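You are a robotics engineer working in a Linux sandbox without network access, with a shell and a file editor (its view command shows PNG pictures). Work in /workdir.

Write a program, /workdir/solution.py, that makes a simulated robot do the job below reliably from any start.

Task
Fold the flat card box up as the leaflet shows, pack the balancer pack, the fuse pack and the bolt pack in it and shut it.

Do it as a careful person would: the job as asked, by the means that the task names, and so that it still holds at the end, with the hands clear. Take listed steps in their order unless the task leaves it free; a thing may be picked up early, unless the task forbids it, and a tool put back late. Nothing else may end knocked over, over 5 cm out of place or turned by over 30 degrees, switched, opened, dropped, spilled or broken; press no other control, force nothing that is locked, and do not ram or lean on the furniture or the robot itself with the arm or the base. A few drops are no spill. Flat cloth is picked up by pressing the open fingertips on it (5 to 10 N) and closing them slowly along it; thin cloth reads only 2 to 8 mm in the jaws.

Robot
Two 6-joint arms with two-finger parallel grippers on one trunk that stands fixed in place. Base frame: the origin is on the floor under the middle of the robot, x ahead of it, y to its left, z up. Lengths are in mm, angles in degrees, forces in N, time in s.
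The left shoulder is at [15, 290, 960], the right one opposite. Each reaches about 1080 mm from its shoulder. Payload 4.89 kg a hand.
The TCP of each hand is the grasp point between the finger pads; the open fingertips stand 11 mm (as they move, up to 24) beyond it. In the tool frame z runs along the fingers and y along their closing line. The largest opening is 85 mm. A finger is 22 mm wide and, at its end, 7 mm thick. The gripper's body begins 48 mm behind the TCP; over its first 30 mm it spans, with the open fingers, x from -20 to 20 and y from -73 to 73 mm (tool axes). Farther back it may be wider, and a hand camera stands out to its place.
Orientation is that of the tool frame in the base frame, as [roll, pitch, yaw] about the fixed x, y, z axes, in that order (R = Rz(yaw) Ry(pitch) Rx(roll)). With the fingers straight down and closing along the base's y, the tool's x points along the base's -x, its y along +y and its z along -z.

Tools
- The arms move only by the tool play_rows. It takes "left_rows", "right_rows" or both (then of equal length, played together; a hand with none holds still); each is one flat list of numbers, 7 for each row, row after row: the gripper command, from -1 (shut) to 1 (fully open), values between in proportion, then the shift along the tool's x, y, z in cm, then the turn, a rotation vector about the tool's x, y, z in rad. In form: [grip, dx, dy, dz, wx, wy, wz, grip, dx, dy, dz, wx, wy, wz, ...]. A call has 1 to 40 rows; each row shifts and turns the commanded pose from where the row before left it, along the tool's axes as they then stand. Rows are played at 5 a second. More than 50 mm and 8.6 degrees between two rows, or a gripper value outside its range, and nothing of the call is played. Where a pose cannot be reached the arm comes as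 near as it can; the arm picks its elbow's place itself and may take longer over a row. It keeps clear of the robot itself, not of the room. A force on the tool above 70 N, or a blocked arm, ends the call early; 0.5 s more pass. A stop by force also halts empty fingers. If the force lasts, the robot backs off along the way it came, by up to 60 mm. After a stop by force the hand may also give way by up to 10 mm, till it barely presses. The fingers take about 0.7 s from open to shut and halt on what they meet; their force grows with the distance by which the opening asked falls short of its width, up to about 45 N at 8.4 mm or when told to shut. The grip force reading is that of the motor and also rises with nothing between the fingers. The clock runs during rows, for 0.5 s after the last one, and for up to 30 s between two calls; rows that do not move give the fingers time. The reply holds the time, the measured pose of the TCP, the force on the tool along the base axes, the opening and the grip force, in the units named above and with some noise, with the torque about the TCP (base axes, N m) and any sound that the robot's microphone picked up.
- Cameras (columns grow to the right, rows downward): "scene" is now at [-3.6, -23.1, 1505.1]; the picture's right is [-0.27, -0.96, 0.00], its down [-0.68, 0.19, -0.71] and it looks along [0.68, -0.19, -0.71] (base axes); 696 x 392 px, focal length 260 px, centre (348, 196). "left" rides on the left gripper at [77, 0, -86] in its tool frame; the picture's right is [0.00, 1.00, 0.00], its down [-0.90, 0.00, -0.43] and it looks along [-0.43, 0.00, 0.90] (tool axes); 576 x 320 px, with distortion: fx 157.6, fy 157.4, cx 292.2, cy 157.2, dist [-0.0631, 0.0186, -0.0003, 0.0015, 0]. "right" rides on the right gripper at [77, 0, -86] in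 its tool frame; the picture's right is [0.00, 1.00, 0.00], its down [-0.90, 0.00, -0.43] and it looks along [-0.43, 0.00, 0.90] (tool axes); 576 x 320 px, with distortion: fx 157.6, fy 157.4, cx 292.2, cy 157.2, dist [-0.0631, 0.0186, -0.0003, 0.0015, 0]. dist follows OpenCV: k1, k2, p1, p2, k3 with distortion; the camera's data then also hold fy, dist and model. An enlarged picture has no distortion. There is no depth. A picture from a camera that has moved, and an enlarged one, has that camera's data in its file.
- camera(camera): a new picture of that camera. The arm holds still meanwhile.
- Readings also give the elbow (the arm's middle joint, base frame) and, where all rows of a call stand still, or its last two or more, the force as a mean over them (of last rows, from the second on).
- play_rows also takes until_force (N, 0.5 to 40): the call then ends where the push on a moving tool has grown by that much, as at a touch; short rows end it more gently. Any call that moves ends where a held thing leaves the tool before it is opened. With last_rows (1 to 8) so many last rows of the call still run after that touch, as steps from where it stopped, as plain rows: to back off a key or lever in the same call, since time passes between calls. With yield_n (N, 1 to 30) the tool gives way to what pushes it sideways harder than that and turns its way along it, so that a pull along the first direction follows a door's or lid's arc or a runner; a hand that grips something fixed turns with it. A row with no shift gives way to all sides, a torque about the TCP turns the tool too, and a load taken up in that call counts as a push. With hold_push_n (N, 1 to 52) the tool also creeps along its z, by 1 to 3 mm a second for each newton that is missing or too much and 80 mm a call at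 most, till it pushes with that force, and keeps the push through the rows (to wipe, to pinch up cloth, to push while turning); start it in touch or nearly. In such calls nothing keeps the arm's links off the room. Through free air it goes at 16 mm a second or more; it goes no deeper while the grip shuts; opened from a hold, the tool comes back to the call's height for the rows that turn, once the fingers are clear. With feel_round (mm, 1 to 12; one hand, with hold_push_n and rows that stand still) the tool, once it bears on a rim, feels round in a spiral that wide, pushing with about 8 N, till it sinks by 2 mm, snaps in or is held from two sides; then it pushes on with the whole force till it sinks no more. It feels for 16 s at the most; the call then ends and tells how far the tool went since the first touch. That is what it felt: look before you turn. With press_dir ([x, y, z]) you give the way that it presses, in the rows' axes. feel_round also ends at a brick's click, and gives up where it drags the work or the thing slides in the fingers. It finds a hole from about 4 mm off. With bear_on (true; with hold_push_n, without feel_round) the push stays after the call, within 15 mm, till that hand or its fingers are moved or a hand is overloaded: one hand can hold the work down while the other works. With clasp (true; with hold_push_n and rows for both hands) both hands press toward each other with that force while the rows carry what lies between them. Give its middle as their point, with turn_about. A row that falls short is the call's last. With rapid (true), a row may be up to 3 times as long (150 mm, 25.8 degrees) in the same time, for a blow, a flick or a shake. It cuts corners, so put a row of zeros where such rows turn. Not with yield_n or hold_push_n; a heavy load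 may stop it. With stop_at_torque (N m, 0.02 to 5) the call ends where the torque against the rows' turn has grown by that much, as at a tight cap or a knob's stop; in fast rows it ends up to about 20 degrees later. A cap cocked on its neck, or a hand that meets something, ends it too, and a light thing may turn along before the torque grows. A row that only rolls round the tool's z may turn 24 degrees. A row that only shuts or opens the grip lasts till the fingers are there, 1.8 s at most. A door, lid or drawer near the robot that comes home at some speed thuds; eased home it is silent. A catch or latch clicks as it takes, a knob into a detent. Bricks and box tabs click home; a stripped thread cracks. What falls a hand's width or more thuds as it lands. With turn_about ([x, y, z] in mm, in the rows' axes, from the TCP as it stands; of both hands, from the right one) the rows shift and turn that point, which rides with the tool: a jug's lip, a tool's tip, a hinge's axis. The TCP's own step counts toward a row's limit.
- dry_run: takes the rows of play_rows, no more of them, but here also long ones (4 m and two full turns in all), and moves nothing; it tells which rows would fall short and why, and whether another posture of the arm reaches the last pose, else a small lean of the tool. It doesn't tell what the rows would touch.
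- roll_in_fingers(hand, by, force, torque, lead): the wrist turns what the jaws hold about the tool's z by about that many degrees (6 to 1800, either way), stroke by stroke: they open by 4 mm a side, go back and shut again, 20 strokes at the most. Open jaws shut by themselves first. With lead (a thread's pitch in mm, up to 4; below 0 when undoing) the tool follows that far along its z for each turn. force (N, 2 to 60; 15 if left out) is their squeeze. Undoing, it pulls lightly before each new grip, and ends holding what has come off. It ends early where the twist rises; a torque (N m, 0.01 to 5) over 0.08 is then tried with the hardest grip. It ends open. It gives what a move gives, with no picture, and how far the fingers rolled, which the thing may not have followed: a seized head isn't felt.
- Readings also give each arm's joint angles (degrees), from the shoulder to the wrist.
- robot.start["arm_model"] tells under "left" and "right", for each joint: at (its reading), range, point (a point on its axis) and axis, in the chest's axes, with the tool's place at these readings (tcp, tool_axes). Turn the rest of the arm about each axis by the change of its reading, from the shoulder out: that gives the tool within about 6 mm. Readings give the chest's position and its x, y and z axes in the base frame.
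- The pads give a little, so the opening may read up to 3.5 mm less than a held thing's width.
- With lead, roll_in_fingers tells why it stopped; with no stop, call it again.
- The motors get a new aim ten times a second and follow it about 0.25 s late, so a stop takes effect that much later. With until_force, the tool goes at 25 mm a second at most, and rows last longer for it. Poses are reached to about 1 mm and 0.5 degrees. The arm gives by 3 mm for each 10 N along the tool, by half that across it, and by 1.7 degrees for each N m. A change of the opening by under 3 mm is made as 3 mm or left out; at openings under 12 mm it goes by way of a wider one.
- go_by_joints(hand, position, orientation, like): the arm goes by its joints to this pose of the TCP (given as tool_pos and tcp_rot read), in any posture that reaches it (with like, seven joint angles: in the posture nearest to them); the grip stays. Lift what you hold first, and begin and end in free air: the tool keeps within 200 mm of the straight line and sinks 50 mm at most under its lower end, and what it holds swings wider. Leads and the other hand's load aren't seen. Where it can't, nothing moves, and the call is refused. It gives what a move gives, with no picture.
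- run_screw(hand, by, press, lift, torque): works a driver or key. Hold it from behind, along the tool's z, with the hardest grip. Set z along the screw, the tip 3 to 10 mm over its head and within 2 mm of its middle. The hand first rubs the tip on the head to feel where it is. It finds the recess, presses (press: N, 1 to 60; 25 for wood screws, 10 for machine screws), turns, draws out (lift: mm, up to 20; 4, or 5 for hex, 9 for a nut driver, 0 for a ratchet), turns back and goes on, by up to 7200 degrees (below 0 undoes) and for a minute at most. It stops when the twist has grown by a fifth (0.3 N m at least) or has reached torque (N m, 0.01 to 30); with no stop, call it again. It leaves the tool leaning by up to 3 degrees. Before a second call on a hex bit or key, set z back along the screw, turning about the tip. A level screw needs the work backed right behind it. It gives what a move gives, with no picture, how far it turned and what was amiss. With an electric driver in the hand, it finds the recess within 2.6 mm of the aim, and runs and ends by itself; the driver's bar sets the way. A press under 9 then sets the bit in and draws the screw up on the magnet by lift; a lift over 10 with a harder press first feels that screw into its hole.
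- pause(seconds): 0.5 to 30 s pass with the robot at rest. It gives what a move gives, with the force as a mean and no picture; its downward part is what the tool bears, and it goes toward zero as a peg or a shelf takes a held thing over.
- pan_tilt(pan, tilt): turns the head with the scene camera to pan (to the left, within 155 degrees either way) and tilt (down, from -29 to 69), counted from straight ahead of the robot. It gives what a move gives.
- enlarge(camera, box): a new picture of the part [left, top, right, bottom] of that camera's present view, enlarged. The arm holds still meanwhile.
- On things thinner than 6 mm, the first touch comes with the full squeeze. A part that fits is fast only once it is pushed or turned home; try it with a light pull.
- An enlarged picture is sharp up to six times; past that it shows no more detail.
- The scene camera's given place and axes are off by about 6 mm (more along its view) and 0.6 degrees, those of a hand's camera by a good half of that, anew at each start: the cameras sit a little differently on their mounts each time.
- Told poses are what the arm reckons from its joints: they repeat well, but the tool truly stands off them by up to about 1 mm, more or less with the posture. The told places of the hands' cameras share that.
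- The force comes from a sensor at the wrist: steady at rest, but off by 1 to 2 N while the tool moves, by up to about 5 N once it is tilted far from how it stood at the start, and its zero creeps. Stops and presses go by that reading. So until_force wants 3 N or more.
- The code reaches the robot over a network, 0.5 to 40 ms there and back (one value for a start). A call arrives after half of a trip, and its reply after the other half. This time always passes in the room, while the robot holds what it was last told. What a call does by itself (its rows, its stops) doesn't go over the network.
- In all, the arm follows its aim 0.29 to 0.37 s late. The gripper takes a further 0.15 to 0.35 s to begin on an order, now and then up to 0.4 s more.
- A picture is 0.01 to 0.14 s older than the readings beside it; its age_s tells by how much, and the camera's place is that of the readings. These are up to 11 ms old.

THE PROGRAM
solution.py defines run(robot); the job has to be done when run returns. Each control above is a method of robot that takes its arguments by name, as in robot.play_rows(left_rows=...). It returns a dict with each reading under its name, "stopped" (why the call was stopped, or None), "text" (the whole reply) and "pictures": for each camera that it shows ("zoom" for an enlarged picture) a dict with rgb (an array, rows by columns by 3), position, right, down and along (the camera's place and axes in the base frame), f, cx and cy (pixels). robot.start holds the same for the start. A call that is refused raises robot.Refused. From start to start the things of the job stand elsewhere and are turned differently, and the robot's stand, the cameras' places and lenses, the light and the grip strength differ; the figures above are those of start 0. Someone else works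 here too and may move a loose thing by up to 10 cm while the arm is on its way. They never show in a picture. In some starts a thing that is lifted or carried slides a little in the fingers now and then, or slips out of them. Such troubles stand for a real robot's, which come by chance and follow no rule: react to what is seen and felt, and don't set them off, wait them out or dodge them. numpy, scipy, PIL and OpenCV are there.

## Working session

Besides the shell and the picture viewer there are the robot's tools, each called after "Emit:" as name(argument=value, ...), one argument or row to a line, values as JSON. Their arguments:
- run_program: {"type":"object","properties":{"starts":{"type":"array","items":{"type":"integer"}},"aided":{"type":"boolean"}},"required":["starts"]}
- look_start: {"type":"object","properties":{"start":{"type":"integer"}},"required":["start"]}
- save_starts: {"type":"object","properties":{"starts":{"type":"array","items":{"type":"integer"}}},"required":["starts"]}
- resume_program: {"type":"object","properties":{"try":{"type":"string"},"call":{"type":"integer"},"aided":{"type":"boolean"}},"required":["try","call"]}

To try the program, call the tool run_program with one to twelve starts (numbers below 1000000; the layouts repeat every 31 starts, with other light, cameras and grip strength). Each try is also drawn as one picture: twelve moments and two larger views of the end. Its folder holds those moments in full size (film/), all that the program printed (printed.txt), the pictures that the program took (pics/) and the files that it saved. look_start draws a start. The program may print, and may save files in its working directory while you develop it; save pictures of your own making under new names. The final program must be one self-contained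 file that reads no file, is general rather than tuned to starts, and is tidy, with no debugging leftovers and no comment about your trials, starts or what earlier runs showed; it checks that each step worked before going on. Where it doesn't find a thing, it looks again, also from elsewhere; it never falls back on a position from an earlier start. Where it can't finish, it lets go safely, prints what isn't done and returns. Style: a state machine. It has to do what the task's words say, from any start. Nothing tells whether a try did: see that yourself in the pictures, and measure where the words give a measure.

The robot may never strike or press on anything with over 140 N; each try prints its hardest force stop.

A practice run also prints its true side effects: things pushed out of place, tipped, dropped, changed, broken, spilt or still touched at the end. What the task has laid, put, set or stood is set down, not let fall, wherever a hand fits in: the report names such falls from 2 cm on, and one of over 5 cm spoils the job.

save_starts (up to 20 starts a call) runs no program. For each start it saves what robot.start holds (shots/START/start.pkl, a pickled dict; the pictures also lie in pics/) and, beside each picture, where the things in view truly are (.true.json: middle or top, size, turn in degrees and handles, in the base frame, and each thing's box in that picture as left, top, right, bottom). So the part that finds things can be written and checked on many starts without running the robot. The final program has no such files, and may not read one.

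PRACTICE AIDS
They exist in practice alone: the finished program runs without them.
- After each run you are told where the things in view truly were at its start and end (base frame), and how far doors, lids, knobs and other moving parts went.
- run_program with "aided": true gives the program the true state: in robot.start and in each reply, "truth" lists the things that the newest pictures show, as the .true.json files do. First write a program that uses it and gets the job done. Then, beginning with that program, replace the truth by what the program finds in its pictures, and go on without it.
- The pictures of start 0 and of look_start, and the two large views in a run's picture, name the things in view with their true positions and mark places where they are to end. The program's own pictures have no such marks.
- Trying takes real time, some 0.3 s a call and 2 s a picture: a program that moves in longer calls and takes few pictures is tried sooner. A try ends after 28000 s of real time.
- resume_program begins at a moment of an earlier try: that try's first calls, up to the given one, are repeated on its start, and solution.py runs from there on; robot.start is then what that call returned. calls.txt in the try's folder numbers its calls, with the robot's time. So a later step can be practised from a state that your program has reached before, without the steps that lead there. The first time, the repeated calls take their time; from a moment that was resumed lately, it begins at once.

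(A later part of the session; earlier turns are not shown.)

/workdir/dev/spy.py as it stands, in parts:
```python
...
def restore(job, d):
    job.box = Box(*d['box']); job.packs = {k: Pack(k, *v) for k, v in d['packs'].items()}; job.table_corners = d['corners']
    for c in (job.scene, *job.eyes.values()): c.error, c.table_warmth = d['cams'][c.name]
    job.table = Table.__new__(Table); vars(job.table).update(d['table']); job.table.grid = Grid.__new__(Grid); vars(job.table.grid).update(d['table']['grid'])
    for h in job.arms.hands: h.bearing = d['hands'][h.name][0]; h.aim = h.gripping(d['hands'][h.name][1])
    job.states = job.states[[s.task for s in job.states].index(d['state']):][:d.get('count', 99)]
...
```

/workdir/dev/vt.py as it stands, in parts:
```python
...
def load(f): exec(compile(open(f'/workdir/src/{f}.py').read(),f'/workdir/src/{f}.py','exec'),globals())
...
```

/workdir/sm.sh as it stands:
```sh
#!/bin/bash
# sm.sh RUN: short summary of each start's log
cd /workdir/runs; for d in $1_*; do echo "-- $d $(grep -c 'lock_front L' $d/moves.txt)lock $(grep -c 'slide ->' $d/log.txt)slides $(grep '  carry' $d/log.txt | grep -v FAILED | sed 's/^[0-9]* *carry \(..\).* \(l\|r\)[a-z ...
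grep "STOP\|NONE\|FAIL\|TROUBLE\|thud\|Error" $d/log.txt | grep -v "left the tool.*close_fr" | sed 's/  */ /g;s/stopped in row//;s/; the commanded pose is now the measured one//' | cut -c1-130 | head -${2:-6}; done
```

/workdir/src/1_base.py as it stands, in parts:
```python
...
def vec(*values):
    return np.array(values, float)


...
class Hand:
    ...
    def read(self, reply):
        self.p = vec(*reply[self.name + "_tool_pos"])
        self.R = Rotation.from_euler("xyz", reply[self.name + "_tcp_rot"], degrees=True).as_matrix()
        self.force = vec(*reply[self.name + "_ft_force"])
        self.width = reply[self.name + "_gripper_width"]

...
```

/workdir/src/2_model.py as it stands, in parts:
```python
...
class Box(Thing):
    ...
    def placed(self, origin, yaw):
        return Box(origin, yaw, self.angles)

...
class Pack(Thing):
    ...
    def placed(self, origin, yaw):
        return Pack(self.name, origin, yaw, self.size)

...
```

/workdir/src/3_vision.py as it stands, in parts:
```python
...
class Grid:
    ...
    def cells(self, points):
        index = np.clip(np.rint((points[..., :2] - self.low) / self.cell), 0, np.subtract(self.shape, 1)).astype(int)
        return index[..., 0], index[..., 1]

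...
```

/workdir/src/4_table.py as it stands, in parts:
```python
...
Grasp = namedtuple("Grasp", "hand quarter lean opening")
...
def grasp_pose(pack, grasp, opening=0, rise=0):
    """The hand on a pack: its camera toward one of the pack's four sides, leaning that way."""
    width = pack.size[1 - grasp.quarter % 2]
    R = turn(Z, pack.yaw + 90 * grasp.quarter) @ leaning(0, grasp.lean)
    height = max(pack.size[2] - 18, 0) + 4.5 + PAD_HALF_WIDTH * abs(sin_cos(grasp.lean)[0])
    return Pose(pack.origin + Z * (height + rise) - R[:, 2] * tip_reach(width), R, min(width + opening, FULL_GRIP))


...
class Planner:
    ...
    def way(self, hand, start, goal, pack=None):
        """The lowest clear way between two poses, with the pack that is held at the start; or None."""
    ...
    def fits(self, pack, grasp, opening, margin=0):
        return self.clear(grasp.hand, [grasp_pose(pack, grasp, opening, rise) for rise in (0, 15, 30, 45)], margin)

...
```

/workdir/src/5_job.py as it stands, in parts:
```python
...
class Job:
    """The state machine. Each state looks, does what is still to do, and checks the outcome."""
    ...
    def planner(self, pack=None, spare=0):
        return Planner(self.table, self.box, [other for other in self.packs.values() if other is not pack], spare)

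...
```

Emit:
run_program(
  starts=[63,65,66,69,71,74,76,81],
  aided=true,
)

```text
start 63: the program ran to its end; ended at 872 s after 393 calls; force stops 0; side effects: none; picture: runs/068_start63/film.png
truly, at the start (base frame, mm): flat card box middle [820.0, -302.0, 741.0], turned 153.0 degrees; balancer pack middle [1019.0, -111.0, 749.0], turned 92.0 degrees; flat card box inside top [819.0, -303.0, 743.0], turned 153.0 degrees; fuse pack middle [878.0, -76.0, 748.0], turned 11.0 degrees; bolt pack middle [815.0, -11.0, 748.0], turned -5.0 degrees; flat card box right back ear middle [668.0, -337.0, 741.0], turned to 0.0 degrees (shut 90.0, open 0.0); flat card box right lid wing middle [632.0, -433.0, 741.0], turned to 0.0 degrees (shut 90.0, open 0.0); flat card box right side middle [713.0, -248.0, 741.0], turned to -0.0 degrees (shut 90.0, open 0.0); flat card box back wall middle [774.0, -393.0, 741.0], turned to -0.0 degrees (shut 90.0, open 0.0); flat card box right front ear middle [759.0, -159.0, 741.0], turned to -0.0 degrees (shut 90.0, open 0.0); flat card box lid middle [730.0, -479.0, 741.0], turned to -0.0 degrees (shut 90.0, open 0.0); flat card box lid flap middle [688.0, -561.0, 741.0], turned to 0.0 degrees (shut 90.0, open 0.0); flat card box front wall middle [866.0, -211.0, 741.0], turned to -0.0 degrees (shut 90.0, open 0.0); flat card box wall top middle [880.0, -184.0, 741.0], turned to -0.0 degrees (shut 90.0, open 0.0); flat card box left lid wing middle [825.0, -531.0, 741.0], turned to 0.0 degrees (shut 90.0, open 0.0); flat card box left back ear middle [881.0, -445.0, 741.0], turned to 0.0 degrees (shut 90.0, open 0.0)
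truly, at the end (base frame, mm): flat card box middle [772.0, -164.0, 741.0], turned 179.0 degrees; balancer pack middle [772.0, -166.0, 752.0], turned -90.0 degrees; flat card box inside top [772.0, -165.0, 743.0], turned 179.0 degrees; fuse pack middle [720.0, -165.0, 751.0], turned 90.0 degrees; bolt pack middle [825.0, -166.0, 751.0], turned -91.0 degrees
truly, parts that move: flat card box right back ear turns from 90 (shut) to 0 (open) degrees: 0 at the start, -39.3 to 161.8 on the way, 92.6 at the end; flat card box right lid wing turns from 90 (shut) to 0 (open) degrees: 0 at the start, 0 to 165.4 on the way, 96.7 at the end; flat card box right side turns from 90 (shut) to 0 (open) degrees: -0 at the start, -0 to 150.5 on the way, 89.5 at the end; flat card box back wall turns from 90 (shut) to 0 (open) degrees: -0 at the start, -0.3 to 90.6 on the way, 88.1 at the end; flat card box right front ear turns from 90 (shut) to 0 (open) degrees: -0 at the start, -43.2 to 146.5 on the way, 89.6 at the end; flat card box lid turns from 90 (shut) to 0 (open) degrees: -0 at the start, -0.4 to 92.7 on the way, 92.7 at the end; flat card box lid flap turns from 90 (shut) to 0 (open) degrees: 0 at the start, 0 to 108.3 on the way, 87.2 at the end; flat card box front wall turns from 90 (shut) to 0 (open) degrees: -0 at the start, -0.3 to 90.5 on the way, 89.5 at the end
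The box is folded, packed and shut.

start 65: the program ran to its end; ended at 841 s after 368 calls; force stops 0; side effects: none; picture: runs/068_start65/film.png
truly, at the start (base frame, mm): flat card box middle [803.0, -397.0, 741.0], turned 168.0 degrees; balancer pack middle [1030.0, -114.0, 749.0], turned 178.0 degrees; flat card box inside top [803.0, -398.0, 743.0], turned 168.0 degrees; fuse pack middle [895.0, -150.0, 748.0], turned -39.0 degrees; bolt pack middle [771.0, -126.0, 748.0], turned -60.0 degrees; flat card box right back ear middle [666.0, -469.0, 741.0], turned to 0.0 degrees (shut 90.0, open 0.0); flat card box right lid wing middle [655.0, -571.0, 741.0], turned to 0.0 degrees (shut 90.0, open 0.0); flat card box right side middle [687.0, -371.0, 741.0], turned to -0.0 degrees (shut 90.0, open 0.0); flat card box back wall middle [782.0, -496.0, 741.0], turned to -0.0 degrees (shut 90.0, open 0.0); flat card box lid middle [761.0, -590.0, 741.0], turned to -0.0 degrees (shut 90.0, open 0.0); flat card box right front ear middle [709.0, -274.0, 741.0], turned to -0.0 degrees (shut 90.0, open 0.0); flat card box lid flap middle [741.0, -680.0, 741.0], turned to 0.0 degrees (shut 90.0, open 0.0); flat card box front wall middle [825.0, -297.0, 741.0], turned to -0.0 degrees (shut 90.0, open 0.0); flat card box wall top middle [832.0, -267.0, 741.0], turned to -0.0 degrees (shut 90.0, open 0.0); flat card box left back ear middle [898.0, -520.0, 741.0], turned to 0.0 degrees (shut 90.0, open 0.0); flat card box left lid wing middle [866.0, -617.0, 741.0], turned to 0.0 degrees (shut 90.0, open 0.0)
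truly, at the end (base frame, mm): flat card box middle [763.0, -171.0, 741.0], turned 179.0 degrees; balancer pack middle [764.0, -172.0, 752.0], turned 88.0 degrees; flat card box inside top [763.0, -173.0, 743.0], turned 179.0 degrees; bolt pack middle [817.0, -175.0, 751.0], turned 89.0 degrees
truly, parts that move: flat card box right back ear turns from 90 (shut) to 0 (open) degrees: 0 at the start, -40.6 to 166.3 on the way, 93.5 at the end; flat card box right lid wing turns from 90 (shut) to 0 (open) degrees: 0 at the start, 0 to 160.5 on the way, 93.3 at the end; flat card box right side turns from 90 (shut) to 0 (open) degrees: -0 at the start, -0 to 150.5 on the way, 89.4 at the end; flat card box back wall turns from 90 (shut) to 0 (open) degrees: -0 at the start, -0.4 to 90.7 on the way, 88.2 at the end; flat card box lid turns from 90 (shut) to 0 (open) degrees: -0 at the start, -0.4 to 92.1 on the way, 92.1 at the end; flat card box right front ear turns from 90 (shut) to 0 (open) degrees: -0 at the start, -43.2 to 145.7 on the way, 89.6 at the end; flat card box lid flap turns from 90 (shut) to 0 (open) degrees: 0 at the start, 0 to 109.1 on the way, 87.7 at the end; flat card box front wall turns from 90 (shut) to 0 (open) degrees: -0 at the start, -0.3 to 90.5 on the way, 89.5 at the end
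The box is folded, packed and shut.

start 66: the program ran to its end; ended at 820 s after 369 calls; force stops 0; side effects: none; picture: runs/068_start66/film.png
truly, at the start (base frame, mm): flat card box middle [752.0, -304.0, 741.0], turned 176.0 degrees; balancer pack middle [960.0, -14.0, 749.0], turned 12.0 degrees; flat card box inside top [752.0, -305.0, 743.0], turned 176.0 degrees; fuse pack middle [696.0, -24.0, 748.0], turned -53.0 degrees; bolt pack middle [845.0, 25.0, 748.0], turned -100.0 degrees; flat card box right back ear middle [626.0, -394.0, 741.0], turned to 0.0 degrees (shut 90.0, open 0.0); flat card box right side middle [633.0, -294.0, 741.0], turned to -0.0 degrees (shut 90.0, open 0.0); flat card box right lid wing middle [629.0, -496.0, 741.0], turned to 0.0 degrees (shut 90.0, open 0.0); flat card box right front ear middle [641.0, -195.0, 741.0], turned to -0.0 degrees (shut 90.0, open 0.0); flat card box back wall middle [744.0, -405.0, 741.0], turned to -0.0 degrees (shut 90.0, open 0.0); flat card box lid middle [737.0, -501.0, 741.0], turned to -0.0 degrees (shut 90.0, open 0.0); flat card box front wall middle [760.0, -202.0, 741.0], turned to -0.0 degrees (shut 90.0, open 0.0); flat card box wall top middle [762.0, -171.0, 741.0], turned to -0.0 degrees (shut 90.0, open 0.0); folded red t-shirt middle [840.0, 253.0, 771.0], turned -89.0 degrees; flat card box lid flap middle [730.0, -593.0, 741.0], turned to 0.0 degrees (shut 90.0, open 0.0); flat card box inner wall middle [764.0, -141.0, 741.0], turned to -0.0 degrees (shut 90.0, open 0.0)
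truly, at the end (base frame, mm): flat card box middle [717.0, -160.0, 741.0], turned 180.0 degrees; balancer pack middle [717.0, -164.0, 752.0], turned -89.0 degrees; flat card box inside top [717.0, -162.0, 743.0], turned 180.0 degrees; fuse pack middle [665.0, -162.0, 751.0], turned 91.0 degrees; bolt pack middle [769.0, -162.0, 751.0], turned -90.0 degrees; folded red t-shirt middle [840.0, 253.0, 771.0], turned -89.0 degrees; folded red t-shirt middle [844.0, 246.0, 750.0], turned -91.0 degrees
truly, parts that move: flat card box right back ear turns from 90 (shut) to 0 (open) degrees: 0 at the start, -39.7 to 161.2 on the way, 92.5 at the end; flat card box right side turns from 90 (shut) to 0 (open) degrees: -0 at the start, -0 to 150.7 on the way, 89.5 at the end; flat card box right lid wing turns from 90 (shut) to 0 (open) degrees: 0 at the start, 0 to 166.1 on the way, 96.8 at the end; flat card box right front ear turns from 90 (shut) to 0 (open) degrees: -0 at the start, -44 to 146.3 on the way, 89.6 at the end; flat card box back wall turns from 90 (shut) to 0 (open) degrees: -0 at the start, -0.3 to 90.6 on the way, 88 at the end; flat card box lid turns from 90 (shut) to 0 (open) degrees: -0 at the start, -0.5 to 92.5 on the way, 92.5 at the end; flat card box front wall turns from 90 (shut) to 0 (open) degrees: -0 at the start, -0.2 to 90.5 on the way, 89.5 at the end; flat card box wall top turns from 90 (shut) to 0 (open) degrees: -0 at the start, -0.4 to 84.1 on the way, 82.7 at the end
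The box is folded, packed and shut.

start 69: the program ran to its end; ended at 713 s after 319 calls; force stops 0; side effects: none; picture: runs/068_start69/film.png
truly, at the start (base frame, mm): flat card box middle [764.0, -314.0, 741.0], turned 171.0 degrees; balancer pack middle [702.0, 15.0, 749.0], turned -179.0 degrees; flat card box inside top [764.0, -316.0, 743.0], turned 171.0 degrees; fuse pack middle [604.0, 33.0, 748.0], turned 105.0 degrees; bolt pack middle [799.0, -1.0, 748.0], turned 109.0 degrees; flat card box right back ear middle [631.0, -394.0, 741.0], turned to 0.0 degrees (shut 90.0, open 0.0); flat card box right lid wing middle [625.0, -496.0, 741.0], turned to 0.0 degrees (shut 90.0, open 0.0); flat card box right side middle [646.0, -295.0, 741.0], turned to -0.0 degrees (shut 90.0, open 0.0); flat card box back wall middle [748.0, -415.0, 741.0], turned to -0.0 degrees (shut 90.0, open 0.0); flat card box lid middle [732.0, -510.0, 741.0], turned to -0.0 degrees (shut 90.0, open 0.0); flat card box lid flap middle [717.0, -601.0, 741.0], turned to 0.0 degrees (shut 90.0, open 0.0); flat card box right front ear middle [663.0, -197.0, 741.0], turned to -0.0 degrees (shut 90.0, open 0.0); flat card box left lid wing middle [838.0, -531.0, 741.0], turned to 0.0 degrees (shut 90.0, open 0.0); flat card box left back ear middle [865.0, -432.0, 741.0], turned to 0.0 degrees (shut 90.0, open 0.0); flat card box front wall middle [780.0, -214.0, 741.0], turned to -0.0 degrees (shut 90.0, open 0.0); folded red t-shirt middle [790.0, 253.0, 771.0], turned -89.0 degrees
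truly, at the end (base frame, mm): flat card box middle [667.0, -159.0, 741.0], turned 179.0 degrees; balancer pack middle [667.0, -163.0, 752.0], turned 89.0 degrees; flat card box inside top [667.0, -161.0, 743.0], turned 179.0 degrees; fuse pack middle [718.0, -163.0, 751.0], turned -91.0 degrees; bolt pack middle [615.0, -161.0, 751.0], turned -90.0 degrees; folded red t-shirt middle [790.0, 253.0, 771.0], turned -89.0 degrees; folded red t-shirt middle [794.0, 246.0, 750.0], turned -91.0 degrees; flat card box right back ear middle [604.0, -228.0, 769.0], turned to 93.0 degrees (shut 90.0, open 0.0)
truly, parts that move: flat card box right back ear turns from 90 (shut) to 0 (open) degrees: 0 at the start, -40.9 to 162.3 on the way, 93 at the end; flat card box right lid wing turns from 90 (shut) to 0 (open) degrees: 0 at the start, 0 to 155.4 on the way, 90.7 at the end; flat card box right side turns from 90 (shut) to 0 (open) degrees: -0 at the start, -0 to 151.7 on the way, 89.4 at the end; flat card box back wall turns from 90 (shut) to 0 (open) degrees: -0 at the start, -0.2 to 90.6 on the way, 88.1 at the end; flat card box lid turns from 90 (shut) to 0 (open) degrees: -0 at the start, -0.5 to 92 on the way, 92 at the end; flat card box lid flap turns from 90 (shut) to 0 (open) degrees: 0 at the start, 0 to 110.6 on the way, 87.8 at the end; flat card box right front ear turns from 90 (shut) to 0 (open) degrees: -0 at the start, -47.7 to 147.1 on the way, 89.6 at the end; flat card box left lid wing turns from 90 (shut) to 0 (open) degrees: 0 at the start, 0 to 157.7 on the way, 92.2 at the end
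The box is folded, packed and shut.

start 71: the program ran to its end; ended at 754 s after 346 calls; force stops 0; side effects: none; picture: runs/068_start71/film.png
truly, at the start (base frame, mm): flat card box middle [741.0, -273.0, 741.0], turned -177.0 degrees; balancer pack middle [1004.0, 16.0, 749.0], turned 147.0 degrees; flat card box inside top [741.0, -275.0, 743.0], turned -177.0 degrees; fuse pack middle [975.0, -87.0, 748.0], turned -7.0 degrees; bolt pack middle [786.0, 66.0, 748.0], turned -43.0 degrees; flat card box right side middle [622.0, -280.0, 741.0], turned to -0.0 degrees (shut 90.0, open 0.0); flat card box right back ear middle [628.0, -380.0, 741.0], turned to 0.0 degrees (shut 90.0, open 0.0); flat card box inner wall middle [731.0, -110.0, 741.0], turned to -0.0 degrees (shut 90.0, open 0.0); flat card box right front ear middle [616.0, -181.0, 741.0], turned to -0.0 degrees (shut 90.0, open 0.0); flat card box right lid wing middle [646.0, -481.0, 741.0], turned to 0.0 degrees (shut 90.0, open 0.0); flat card box back wall middle [747.0, -375.0, 741.0], turned to -0.0 degrees (shut 90.0, open 0.0); flat card box wall top middle [733.0, -141.0, 741.0], turned to -0.0 degrees (shut 90.0, open 0.0); flat card box front wall middle [735.0, -172.0, 741.0], turned to -0.0 degrees (shut 90.0, open 0.0); flat card box lid middle [753.0, -471.0, 741.0], turned to -0.0 degrees (shut 90.0, open 0.0); folded red t-shirt middle [840.0, 253.0, 771.0], turned -89.0 degrees; folded red t-shirt middle [844.0, 246.0, 750.0], turned -91.0 degrees
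truly, at the end (base frame, mm): flat card box middle [714.0, -158.0, 741.0], turned 179.0 degrees; balancer pack middle [715.0, -161.0, 752.0], turned -91.0 degrees; flat card box inside top [714.0, -160.0, 743.0], turned 179.0 degrees; fuse pack middle [664.0, -161.0, 751.0], turned -91.0 degrees; bolt pack middle [769.0, -161.0, 751.0], turned -90.0 degrees; folded red t-shirt middle [840.0, 253.0, 771.0], turned -89.0 degrees; folded red t-shirt middle [844.0, 246.0, 750.0], turned -91.0 degrees
truly, parts that move: flat card box right side turns from 90 (shut) to 0 (open) degrees: -0 at the start, -0 to 150.7 on the way, 89.5 at the end; flat card box right back ear turns from 90 (shut) to 0 (open) degrees: 0 at the start, -40.6 to 164.3 on the way, 93.2 at the end; flat card box inner wall turns from 90 (shut) to 0 (open) degrees: -0 at the start, -0 to 132.2 on the way, 96.3 at the end; flat card box right front ear turns from 90 (shut) to 0 (open) degrees: -0 at the start, -43.9 to 146.9 on the way, 89.6 at the end; flat card box right lid wing turns from 90 (shut) to 0 (open) degrees: 0 at the start, 0 to 165.2 on the way, 96.3 at the end; flat card box back wall turns from 90 (shut) to 0 (open) degrees: -0 at the start, -0.1 to 90.6 on the way, 88.1 at the end; flat card box wall top turns from 90 (shut) to 0 (open) degrees: -0 at the start, -0.5 to 83.5 on the way, 82.9 at the end; flat card box front wall turns from 90 (shut) to 0 (open) degrees: -0 at the start, -0.1 to 90.5 on the way, 89.5 at the end
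The box is folded, packed and shut.

start 74: the program ran to its end; ended at 773 s after 348 calls; force stops 0; side effects: none; picture: runs/068_start74/film.png
truly, at the start (base frame, mm): flat card box middle [760.0, -228.0, 741.0], turned -178.0 degrees; balancer pack middle [940.0, -14.0, 749.0], turned 29.0 degrees; flat card box inside top [760.0, -230.0, 743.0], turned -178.0 degrees; fuse pack middle [835.0, 14.0, 748.0], turned -106.0 degrees; bolt pack middle [958.0, -131.0, 748.0], turned 30.0 degrees; flat card box right lid wing middle [659.0, -433.0, 741.0], turned to 0.0 degrees (shut 90.0, open 0.0); flat card box right back ear middle [645.0, -332.0, 741.0], turned to 0.0 degrees (shut 90.0, open 0.0); flat card box lid middle [767.0, -426.0, 741.0], turned to -0.0 degrees (shut 90.0, open 0.0); flat card box back wall middle [764.0, -330.0, 741.0], turned to -0.0 degrees (shut 90.0, open 0.0); flat card box right side middle [641.0, -232.0, 741.0], turned to -0.0 degrees (shut 90.0, open 0.0); flat card box lid flap middle [770.0, -518.0, 741.0], turned to 0.0 degrees (shut 90.0, open 0.0); flat card box left lid wing middle [875.0, -426.0, 741.0], turned to 0.0 degrees (shut 90.0, open 0.0); flat card box right front ear middle [638.0, -132.0, 741.0], turned to -0.0 degrees (shut 90.0, open 0.0); flat card box left back ear middle [883.0, -324.0, 741.0], turned to 0.0 degrees (shut 90.0, open 0.0); folded red t-shirt middle [840.0, 203.0, 771.0], turned -89.0 degrees; flat card box inner wall middle [754.0, -65.0, 741.0], turned to -0.0 degrees (shut 90.0, open 0.0)
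truly, at the end (base frame, mm): flat card box middle [714.0, -208.0, 741.0], turned -180.0 degrees; balancer pack middle [714.0, -208.0, 752.0], turned -90.0 degrees; flat card box inside top [714.0, -210.0, 743.0], turned -180.0 degrees; fuse pack middle [662.0, -210.0, 751.0], turned 91.0 degrees; bolt pack middle [767.0, -209.0, 751.0], turned -90.0 degrees; folded red t-shirt middle [840.0, 203.0, 771.0], turned -89.0 degrees; flat card box right back ear middle [652.0, -278.0, 769.0], turned to 92.4 degrees (shut 90.0, open 0.0); folded red t-shirt middle [844.0, 196.0, 750.0], turned -91.0 degrees
truly, parts that move: flat card box right lid wing turns from 90 (shut) to 0 (open) degrees: 0 at the start, 0 to 166.4 on the way, 97.4 at the end; flat card box right back ear turns from 90 (shut) to 0 (open) degrees: 0 at the start, -39.9 to 162.4 on the way, 92.4 at the end; flat card box lid turns from 90 (shut) to 0 (open) degrees: -0 at the start, -0.5 to 93.5 on the way, 93.5 at the end; flat card box back wall turns from 90 (shut) to 0 (open) degrees: -0 at the start, -0.4 to 90.6 on the way, 88.1 at the end; flat card box right side turns from 90 (shut) to 0 (open) degrees: -0 at the start, -0 to 150.7 on the way, 89.6 at the end; flat card box lid flap turns from 90 (shut) to 0 (open) degrees: 0 at the start, 0 to 105 on the way, 86.4 at the end; flat card box left lid wing turns from 90 (shut) to 0 (open) degrees: 0 at the start, 0 to 156.1 on the way, 91.2 at the end; flat card box right front ear turns from 90 (shut) to 0 (open) degrees: -0 at the start, -44.2 to 146.2 on the way, 89.6 at the end
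The box is folded, packed and shut.

start 76: the program ran to its end; ended at 765 s after 351 calls; force stops 0; side effects: none; picture: runs/068_start76/film.png
truly, at the start (base frame, mm): flat card box middle [725.0, -300.0, 741.0], turned -167.0 degrees; balancer pack middle [632.0, -31.0, 749.0], turned -58.0 degrees; flat card box inside top [726.0, -302.0, 743.0], turned -167.0 degrees; fuse pack middle [988.0, -154.0, 748.0], turned 34.0 degrees; bolt pack middle [744.0, -49.0, 748.0], turned -8.0 degrees; folded red t-shirt middle [790.0, 153.0, 771.0], turned -89.0 degrees; folded red t-shirt middle [794.0, 146.0, 750.0], turned -91.0 degrees; flat card box right lid wing middle [664.0, -520.0, 741.0], turned to 0.0 degrees (shut 90.0, open 0.0); flat card box right back ear middle [631.0, -424.0, 741.0], turned to 0.0 degrees (shut 90.0, open 0.0); flat card box lid middle [769.0, -493.0, 741.0], turned to -0.0 degrees (shut 90.0, open 0.0); flat card box inner wall middle [689.0, -141.0, 741.0], turned to -0.0 degrees (shut 90.0, open 0.0); flat card box right side middle [609.0, -326.0, 741.0], turned to 0.0 degrees (shut 90.0, open 0.0); flat card box back wall middle [748.0, -399.0, 741.0], turned to -0.0 degrees (shut 90.0, open 0.0); flat card box lid flap middle [789.0, -583.0, 741.0], turned to 0.0 degrees (shut 90.0, open 0.0); flat card box wall top middle [696.0, -171.0, 741.0], turned to -0.0 degrees (shut 90.0, open 0.0); flat card box front wall middle [703.0, -201.0, 741.0], turned to -0.0 degrees (shut 90.0, open 0.0)
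truly, at the end (base frame, mm): flat card box middle [665.0, -257.0, 741.0], turned -180.0 degrees; balancer pack middle [664.0, -259.0, 752.0], turned 90.0 degrees; flat card box inside top [665.0, -259.0, 743.0], turned -180.0 degrees; bolt pack middle [612.0, -258.0, 751.0], turned 91.0 degrees; flat card box right back ear middle [603.0, -326.0, 769.0], turned to 93.5 degrees (shut 90.0, open 0.0); flat card box right lid wing middle [578.0, -261.0, 775.0], turned to 90.3 degrees (shut 90.0, open 0.0); flat card box right side middle [573.0, -257.0, 769.0], turned to 89.6 degrees (shut 90.0, open 0.0); folded red t-shirt middle [790.0, 153.0, 771.0], turned -89.0 degrees; flat card box back wall middle [665.0, -332.0, 769.0], turned to 88.2 degrees (shut 90.0, open 0.0); folded red t-shirt middle [794.0, 146.0, 750.0], turned -91.0 degrees; flat card box lid middle [665.0, -264.0, 796.0], turned to 92.5 degrees (shut 90.0, open 0.0)
truly, parts that move: flat card box right lid wing turns from 90 (shut) to 0 (open) degrees: 0 at the start, 0 to 154.6 on the way, 90.3 at the end; flat card box right back ear turns from 90 (shut) to 0 (open) degrees: 0 at the start, -41.3 to 165.7 on the way, 93.5 at the end; flat card box lid turns from 90 (shut) to 0 (open) degrees: -0 at the start, -0.5 to 92.5 on the way, 92.5 at the end; flat card box inner wall turns from 90 (shut) to 0 (open) degrees: -0 at the start, -0 to 129 on the way, 98.4 at the end; flat card box right side turns from 90 (shut) to 0 (open) degrees: 0 at the start, 0 to 151.7 on the way, 89.6 at the end; flat card box back wall turns from 90 (shut) to 0 (open) degrees: -0 at the start, -0.3 to 90.6 on the way, 88.2 at the end; flat card box lid flap turns from 90 (shut) to 0 (open) degrees: 0 at the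 start, 0 to 109.8 on the way, 87.4 at the end; flat card box wall top turns from 90 (shut) to 0 (open) degrees: -0 at the start, -0.6 to 81.5 on the way, 80.7 at the end
The box is folded, packed and shut.

start 81: the program ran to its end; ended at 785 s after 354 calls; force stops 0; side effects: none; picture: runs/068_start81/film.png
truly, at the start (base frame, mm): flat card box middle [827.0, -224.0, 741.0], turned 145.0 degrees; balancer pack middle [830.0, 72.0, 749.0], turned -86.0 degrees; flat card box inside top [826.0, -226.0, 743.0], turned 145.0 degrees; fuse pack middle [730.0, -1.0, 748.0], turned -105.0 degrees; bolt pack middle [970.0, -20.0, 748.0], turned -82.0 degrees; flat card box lid flap middle [661.0, -462.0, 741.0], turned to 0.0 degrees (shut 90.0, open 0.0); flat card box right lid wing middle [623.0, -327.0, 741.0], turned to 0.0 degrees (shut 90.0, open 0.0); flat card box lid middle [713.0, -387.0, 741.0], turned to -0.0 degrees (shut 90.0, open 0.0); flat card box right back ear middle [672.0, -238.0, 741.0], turned to 0.0 degrees (shut 90.0, open 0.0); flat card box back wall middle [769.0, -308.0, 741.0], turned to -0.0 degrees (shut 90.0, open 0.0); flat card box left lid wing middle [800.0, -451.0, 741.0], turned to 0.0 degrees (shut 90.0, open 0.0); flat card box left back ear middle [867.0, -374.0, 741.0], turned to 0.0 degrees (shut 90.0, open 0.0); flat card box right side middle [730.0, -156.0, 741.0], turned to -0.0 degrees (shut 90.0, open 0.0)
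truly, at the end (base frame, mm): flat card box middle [765.0, -164.0, 741.0], turned 179.0 degrees; balancer pack middle [764.0, -165.0, 752.0], turned -91.0 degrees; flat card box inside top [765.0, -165.0, 743.0], turned 179.0 degrees; fuse pack middle [711.0, -164.0, 751.0], turned 90.0 degrees; bolt pack middle [817.0, -166.0, 751.0], turned -90.0 degrees
truly, parts that move: flat card box lid flap turns from 90 (shut) to 0 (open) degrees: 0 at the start, 0 to 110 on the way, 87.2 at the end; flat card box right lid wing turns from 90 (shut) to 0 (open) degrees: 0 at the start, 0 to 166 on the way, 96.9 at the end; flat card box lid turns from 90 (shut) to 0 (open) degrees: -0 at the start, -0.4 to 92.6 on the way, 92.6 at the end; flat card box right back ear turns from 90 (shut) to 0 (open) degrees: 0 at the start, -39.7 to 162.2 on the way, 92.3 at the end; flat card box back wall turns from 90 (shut) to 0 (open) degrees: -0 at the start, -0.4 to 90.6 on the way, 88 at the end; flat card box left lid wing turns from 90 (shut) to 0 (open) degrees: 0 at the start, 0 to 156.8 on the way, 91.6 at the end; flat card box left back ear turns from 90 (shut) to 0 (open) degrees: 0 at the start, -47.5 to 163.2 on the way, 92 at the end; flat card box right side turns from 90 (shut) to 0 (open) degrees: -0 at the start, -0 to 150.4 on the way, 89.5 at the end
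The box is folded, packed and shut.
```

```bash
cd /workdir && ./sm.sh 068
```

```text
-- 068_start63 3lock 4slides fu:r2,0,24 bo:l0,0,24 ba:r1,25,24 ba:r2,25,9 ba:r1,15,24 ba:r2,8,24 fu:l1,0,24 bo:r1,0,24 
300 spot right NONE, guess balancer [ 925.7 -132.1 740.7] 92 err [-43.3 -61.1 0.7] -5 r0.41 r0.49 r0.36 c0.36
-- 068_start65 3lock 4slides bo:r1,0,24 fu:r0,0,24 ba:r0,34,24 ba:r0,0,24 fu:l1,0,24 bo:r1,0,24 
-- 068_start66 3lock 3slides fu:l1,0,24 ba:r2,25,24 ba:l2,0,24 fu:l1,0,24 bo:r1,0,24 bo:r1,0,24 bo:r1,0,24 
313 STOP  7 (right hand): the held thing left the tool stow/carry/set_down
321 spot right NONE, guess bolt [847.1 11.5 740. ] 64 err [ 68.1 -36.5 0.5] -4 r0.33 r0.45 r0.29 c0.05
323 spot right NONE, guess bolt [847.1 11.5 740. ] 64 err [ 68.1 -36.5 0.5] -4 r0.23 r0.33 r0.22 c0.14
-- 068_start69 3lock 3slides ba:l2,0,24 fu:l1,0,24 bo:l1,0,24 
-- 068_start71 3lock 3slides ba:l0,34,24 fu:r0,25,24 ba:l0,0,24 fu:l1,0,9 bo:r1,0,24 
-- 068_start74 3lock 3slides ba:r2,15,24 bo:r2,8,24 ba:r0,0,24 fu:l1,0,24 bo:r1,0,24 
-- 068_start76 1lock 4slides fu:r2,15,24 ba:r0,0,24 fu:l3,15,9 fu:l3,15,9 fu:l3,15,9 bo:l1,0,24 
-- 068_start81 3lock 4slides fu:l1,0,24 bo:r1,25,24 ba:l0,8,24 fu:l1,0,24 bo:r1,0,24 
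```

```bash
cd /workdir; sed -n '/== pack the/,/== shut/p' runs/068_start76/log.txt | cut -c1-170; echo; sed -n '/carry bolt/,/== shut/p' runs/068_start66/log.txt | cut -c1-170
```

```text
257 == pack the three packs  t=562
262   look [ 666.6 -269.3] 179.9 err [-0.4 -0.3] -0.1 s0.97
262   carry balancer [629.1 -31.  740. ] 122  err [-2.9  0.   0. ] 0 right (0, 0, 24) -> [ 666.6 -270.3  743.1] 270
265   spot right balancer [630.8 -29.9 740. ] 122  err [-1.2  1.1  0. ] 0 c0.93 r0.99 r1.00
274   spot right balancer [ 665.6 -271.3  743.1] 90  err [-1.4 -1.3  0.1] 0 r1.00
277   look [ 666.7 -269.2] 179.9 err [-0.3 -0.2] -0.1 s0.97
277   carry fuse [624.1  58.3 740.1] 4  err [-1.9 -0.7  0.6] 0 left (3, 15, 9) -> [ 718.7 -270.3  743.1] 270
280   spot left fuse [626.   58.5 740.1] 6  err [ 0.  -0.5  0.6] 2 r0.90
282   spot left fuse [626.   58.5 740.1] 4  err [ 0.  -0.5  0.6] 0 r1.00
285   look [ 666.7 -269.2] 179.9 err [-0.3 -0.2] -0.1 s0.97
285   carry fuse [626.   58.5 740.1] 4  err [ 0.  -0.5  0.6] 0 left (3, 15, 9) -> [ 718.7 -270.3  743.1] 270
288   spot left fuse [626.   58.5 740.1] 6  err [ 0.  -0.5  0.6] 2 r0.86
290   spot left fuse [626.   58.5 740.1] 4  err [ 0.  -0.5  0.6] 0 r1.00
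293   look [ 666.7 -269.2] 179.9 err [-0.3 -0.2] -0.1 s0.97
293   carry fuse [626.   58.5 740.1] 4  err [ 0.  -0.5  0.6] 0 left (3, 15, 9) -> [ 718.7 -270.2  743.1] 270
296   spot left fuse [626.   58.5 740.1] 4  err [ 0.  -0.5  0.6] 0 r0.91
305   spot left fuse [ 717.7 -270.2  743.1] 90  err [-1.3 -1.2  0.6] 0 r1.00
308   look [ 666.8 -269.3] 179.9 err [-0.2 -0.3] -0.1 s0.97
308   carry bolt [743.  -48.3 740. ] 172  err [-1.   0.7  0.5] 0 left (1, 0, 24) -> [ 614.8 -270.3  743.1] 270
311   spot left bolt [743.9 -49.4 740. ] 172  err [-0.1 -0.4  0.5] 0 r0.97
321   spot left bolt [ 614.8 -269.3  743.1] 90  err [-0.2 -0.3  0.6] 0 r1.00
324   look [ 666.9 -269.4] 179.9 err [-0.1 -0.4] -0.1 s0.97
327   inside True ['balancer [ 665.9 -270.4  743.1] 90  err [-1.1 -0.4  0.1] 0', 'fuse [ 717.9 -269.4  743.1] 90  err [-1.1 -0.4  0.6] 0', 'bolt [ 613.9 -269.4  743.1] 90
327 == shut the lid  t=701

306   carry bolt [842.8  26.2 740. ] 80  err [-2.2  1.2  0.5] 0 right (1, 0, 24) -> [ 769.3 -166.3  743. ] 90
309   spot right bolt [844.7  25.9 740. ] 80  err [-0.3  0.9  0.5] 0 r0.99
313    STOP stopped in row 7 (right hand): the held thing left the tool; the commanded pose is now the measured one stow/carry/set_down
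315   spot right bolt [847.1  11.5 740. ] 64  err [0.1 0.5 0.5] 0 r0.91
318   look [ 717.3 -165.4] 180.1 err [ 0.3 -0.4] 0.1 s0.98
318   carry bolt [847.1  11.5 740. ] 64  err [0.1 0.5 0.5] 0 right (1, 0, 24) -> [ 769.3 -166.3  743. ] 90
321   spot right NONE, guess bolt [847.1  11.5 740. ] 64  err [ 68.1 -36.5   0.5] -4 r0.33 r0.45 r0.29 c0.05
323   spot right NONE, guess bolt [847.1  11.5 740. ] 64  err [ 68.1 -36.5   0.5] -4 r0.23 r0.33 r0.22 c0.14
324   spot right bolt [778.7  47.8 740. ] 68  err [-0.3 -0.2  0.5] 0 r1.00
327   look [ 717.3 -165.4] 180.1 err [ 0.3 -0.4] 0.1 s0.98
327   carry bolt [778.7  47.8 740. ] 68  err [-0.3 -0.2  0.5] 0 right (1, 0, 24) -> [ 769.3 -166.3  743. ] 90
330   spot right bolt [779.1  48.7 740. ] 68  err [0.1 0.7 0.5] 0 r0.94
339   spot right bolt [ 769.3 -165.3  743. ] 90  err [0.3 1.7 0.5] 0 r0.97
342   look [ 717.4 -165.4] 180.1 err [ 0.4 -0.4] 0.1 s0.98
345   inside True ['balancer [ 717.4 -169.4  743. ] 90  err [-0.6 -1.4 -0. ] -1', 'fuse [ 665.4 -168.2  743. ] 92  err [-0.6 -2.2  0.5] 1', 'bolt [ 768.4 -167.4  743. ] 9
345 == shut the lid  t=752
```

View /workdir/runs/068_start76/film.png

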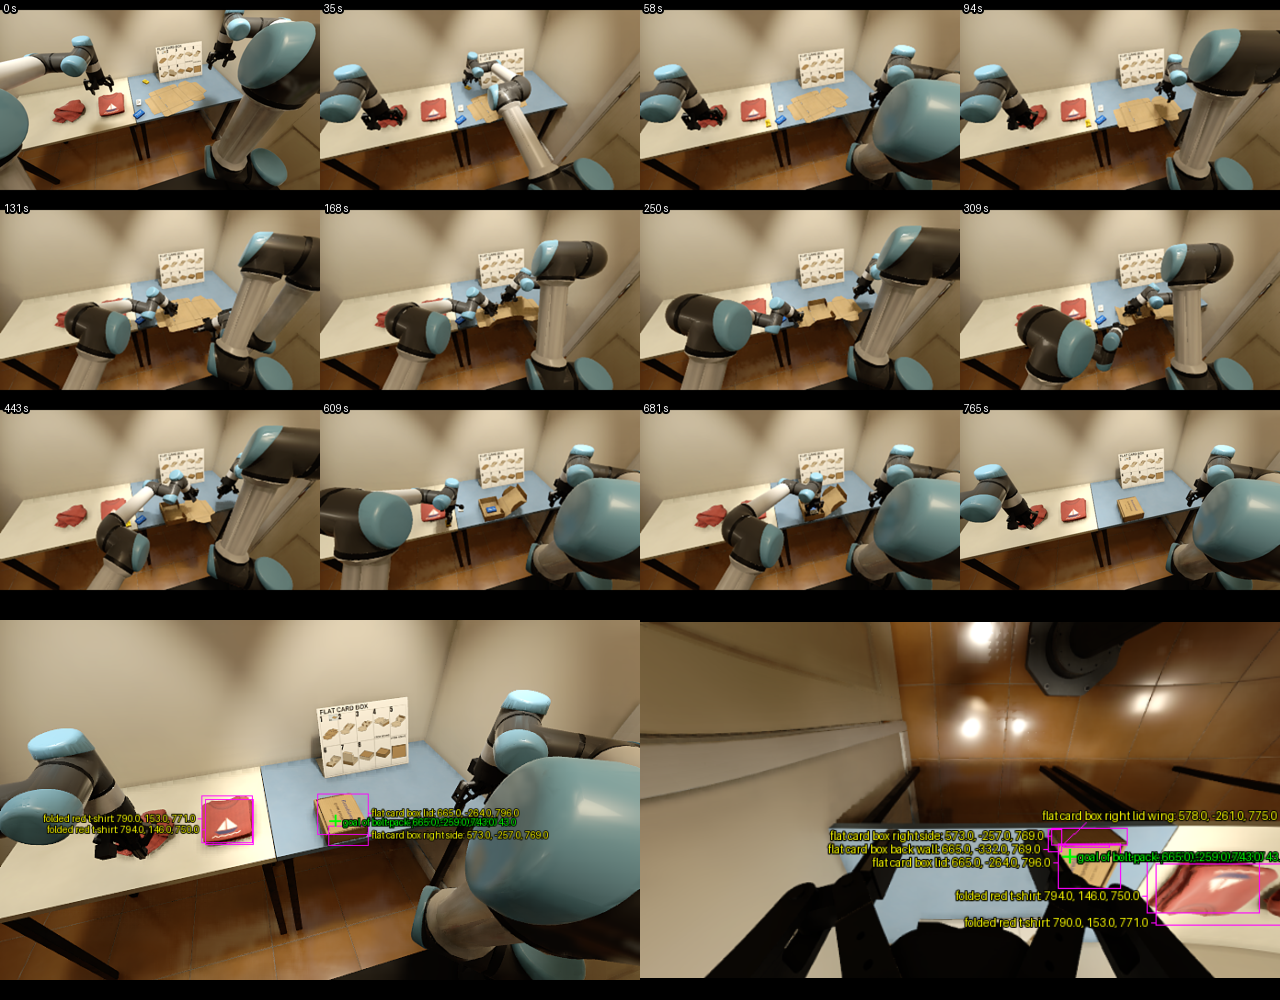

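```bash
cd /workdir && cat > /tmp/t.py <<'EOF'
exec(open('/workdir/dev/vt.py').read()); load('4_table'); load('5_job'); exec(open('/workdir/dev/spy.py').read())
class R: start=pickle.load(open('/workdir/shots/0/start.pkl','rb'))
D=pickle.load(open('/workdir/runs/068_start76/data.pkl','rb')); d=[x for x in D if x['kind']=='state' and x['state'].startswith('pack the')][0]
job=Job(R); restore(job,d)
job.packs['balancer']=job.packs['balancer'].placed(vec(665.6,-271.3,743.1),90)
f=job.packs['fuse']; g=Grasp(job.left,3,15,9); place=f.placed(vec(718.7,-270.3,743.1),270)
for yaw in (2,4,6,8):
    p=job.packs['fuse']=f.placed(vec(626,58.5,740.1),yaw); pl=job.planner(p)
    print(yaw,pl.fits(p,g,9),bool(pl.way(job.left,grasp_pose(p,g,-4),grasp_pose(place,g,-4),p)))
T=job.table; c=T.grid.cells(vec(626,58.5,740)); np.set_printoptions(linewidth=200)
for r in T.heights[c[0]-14:c[0]+22:2,c[1]-30:c[1]+30]: print(''.join('#' if v else '.' for v in r))
EOF
python3 /tmp/t.py
```

```text
2 True True
4 True True
6 False True
8 False True
............................................................
............................................................
............................................................
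............................................................
............................................................
............................................................
............................................................
............................................................
............................................................
............................................................
............................................................
............................................................
............................................................
............................................################
.................................###########################
.................................###########################
................................############################
................................############################
```

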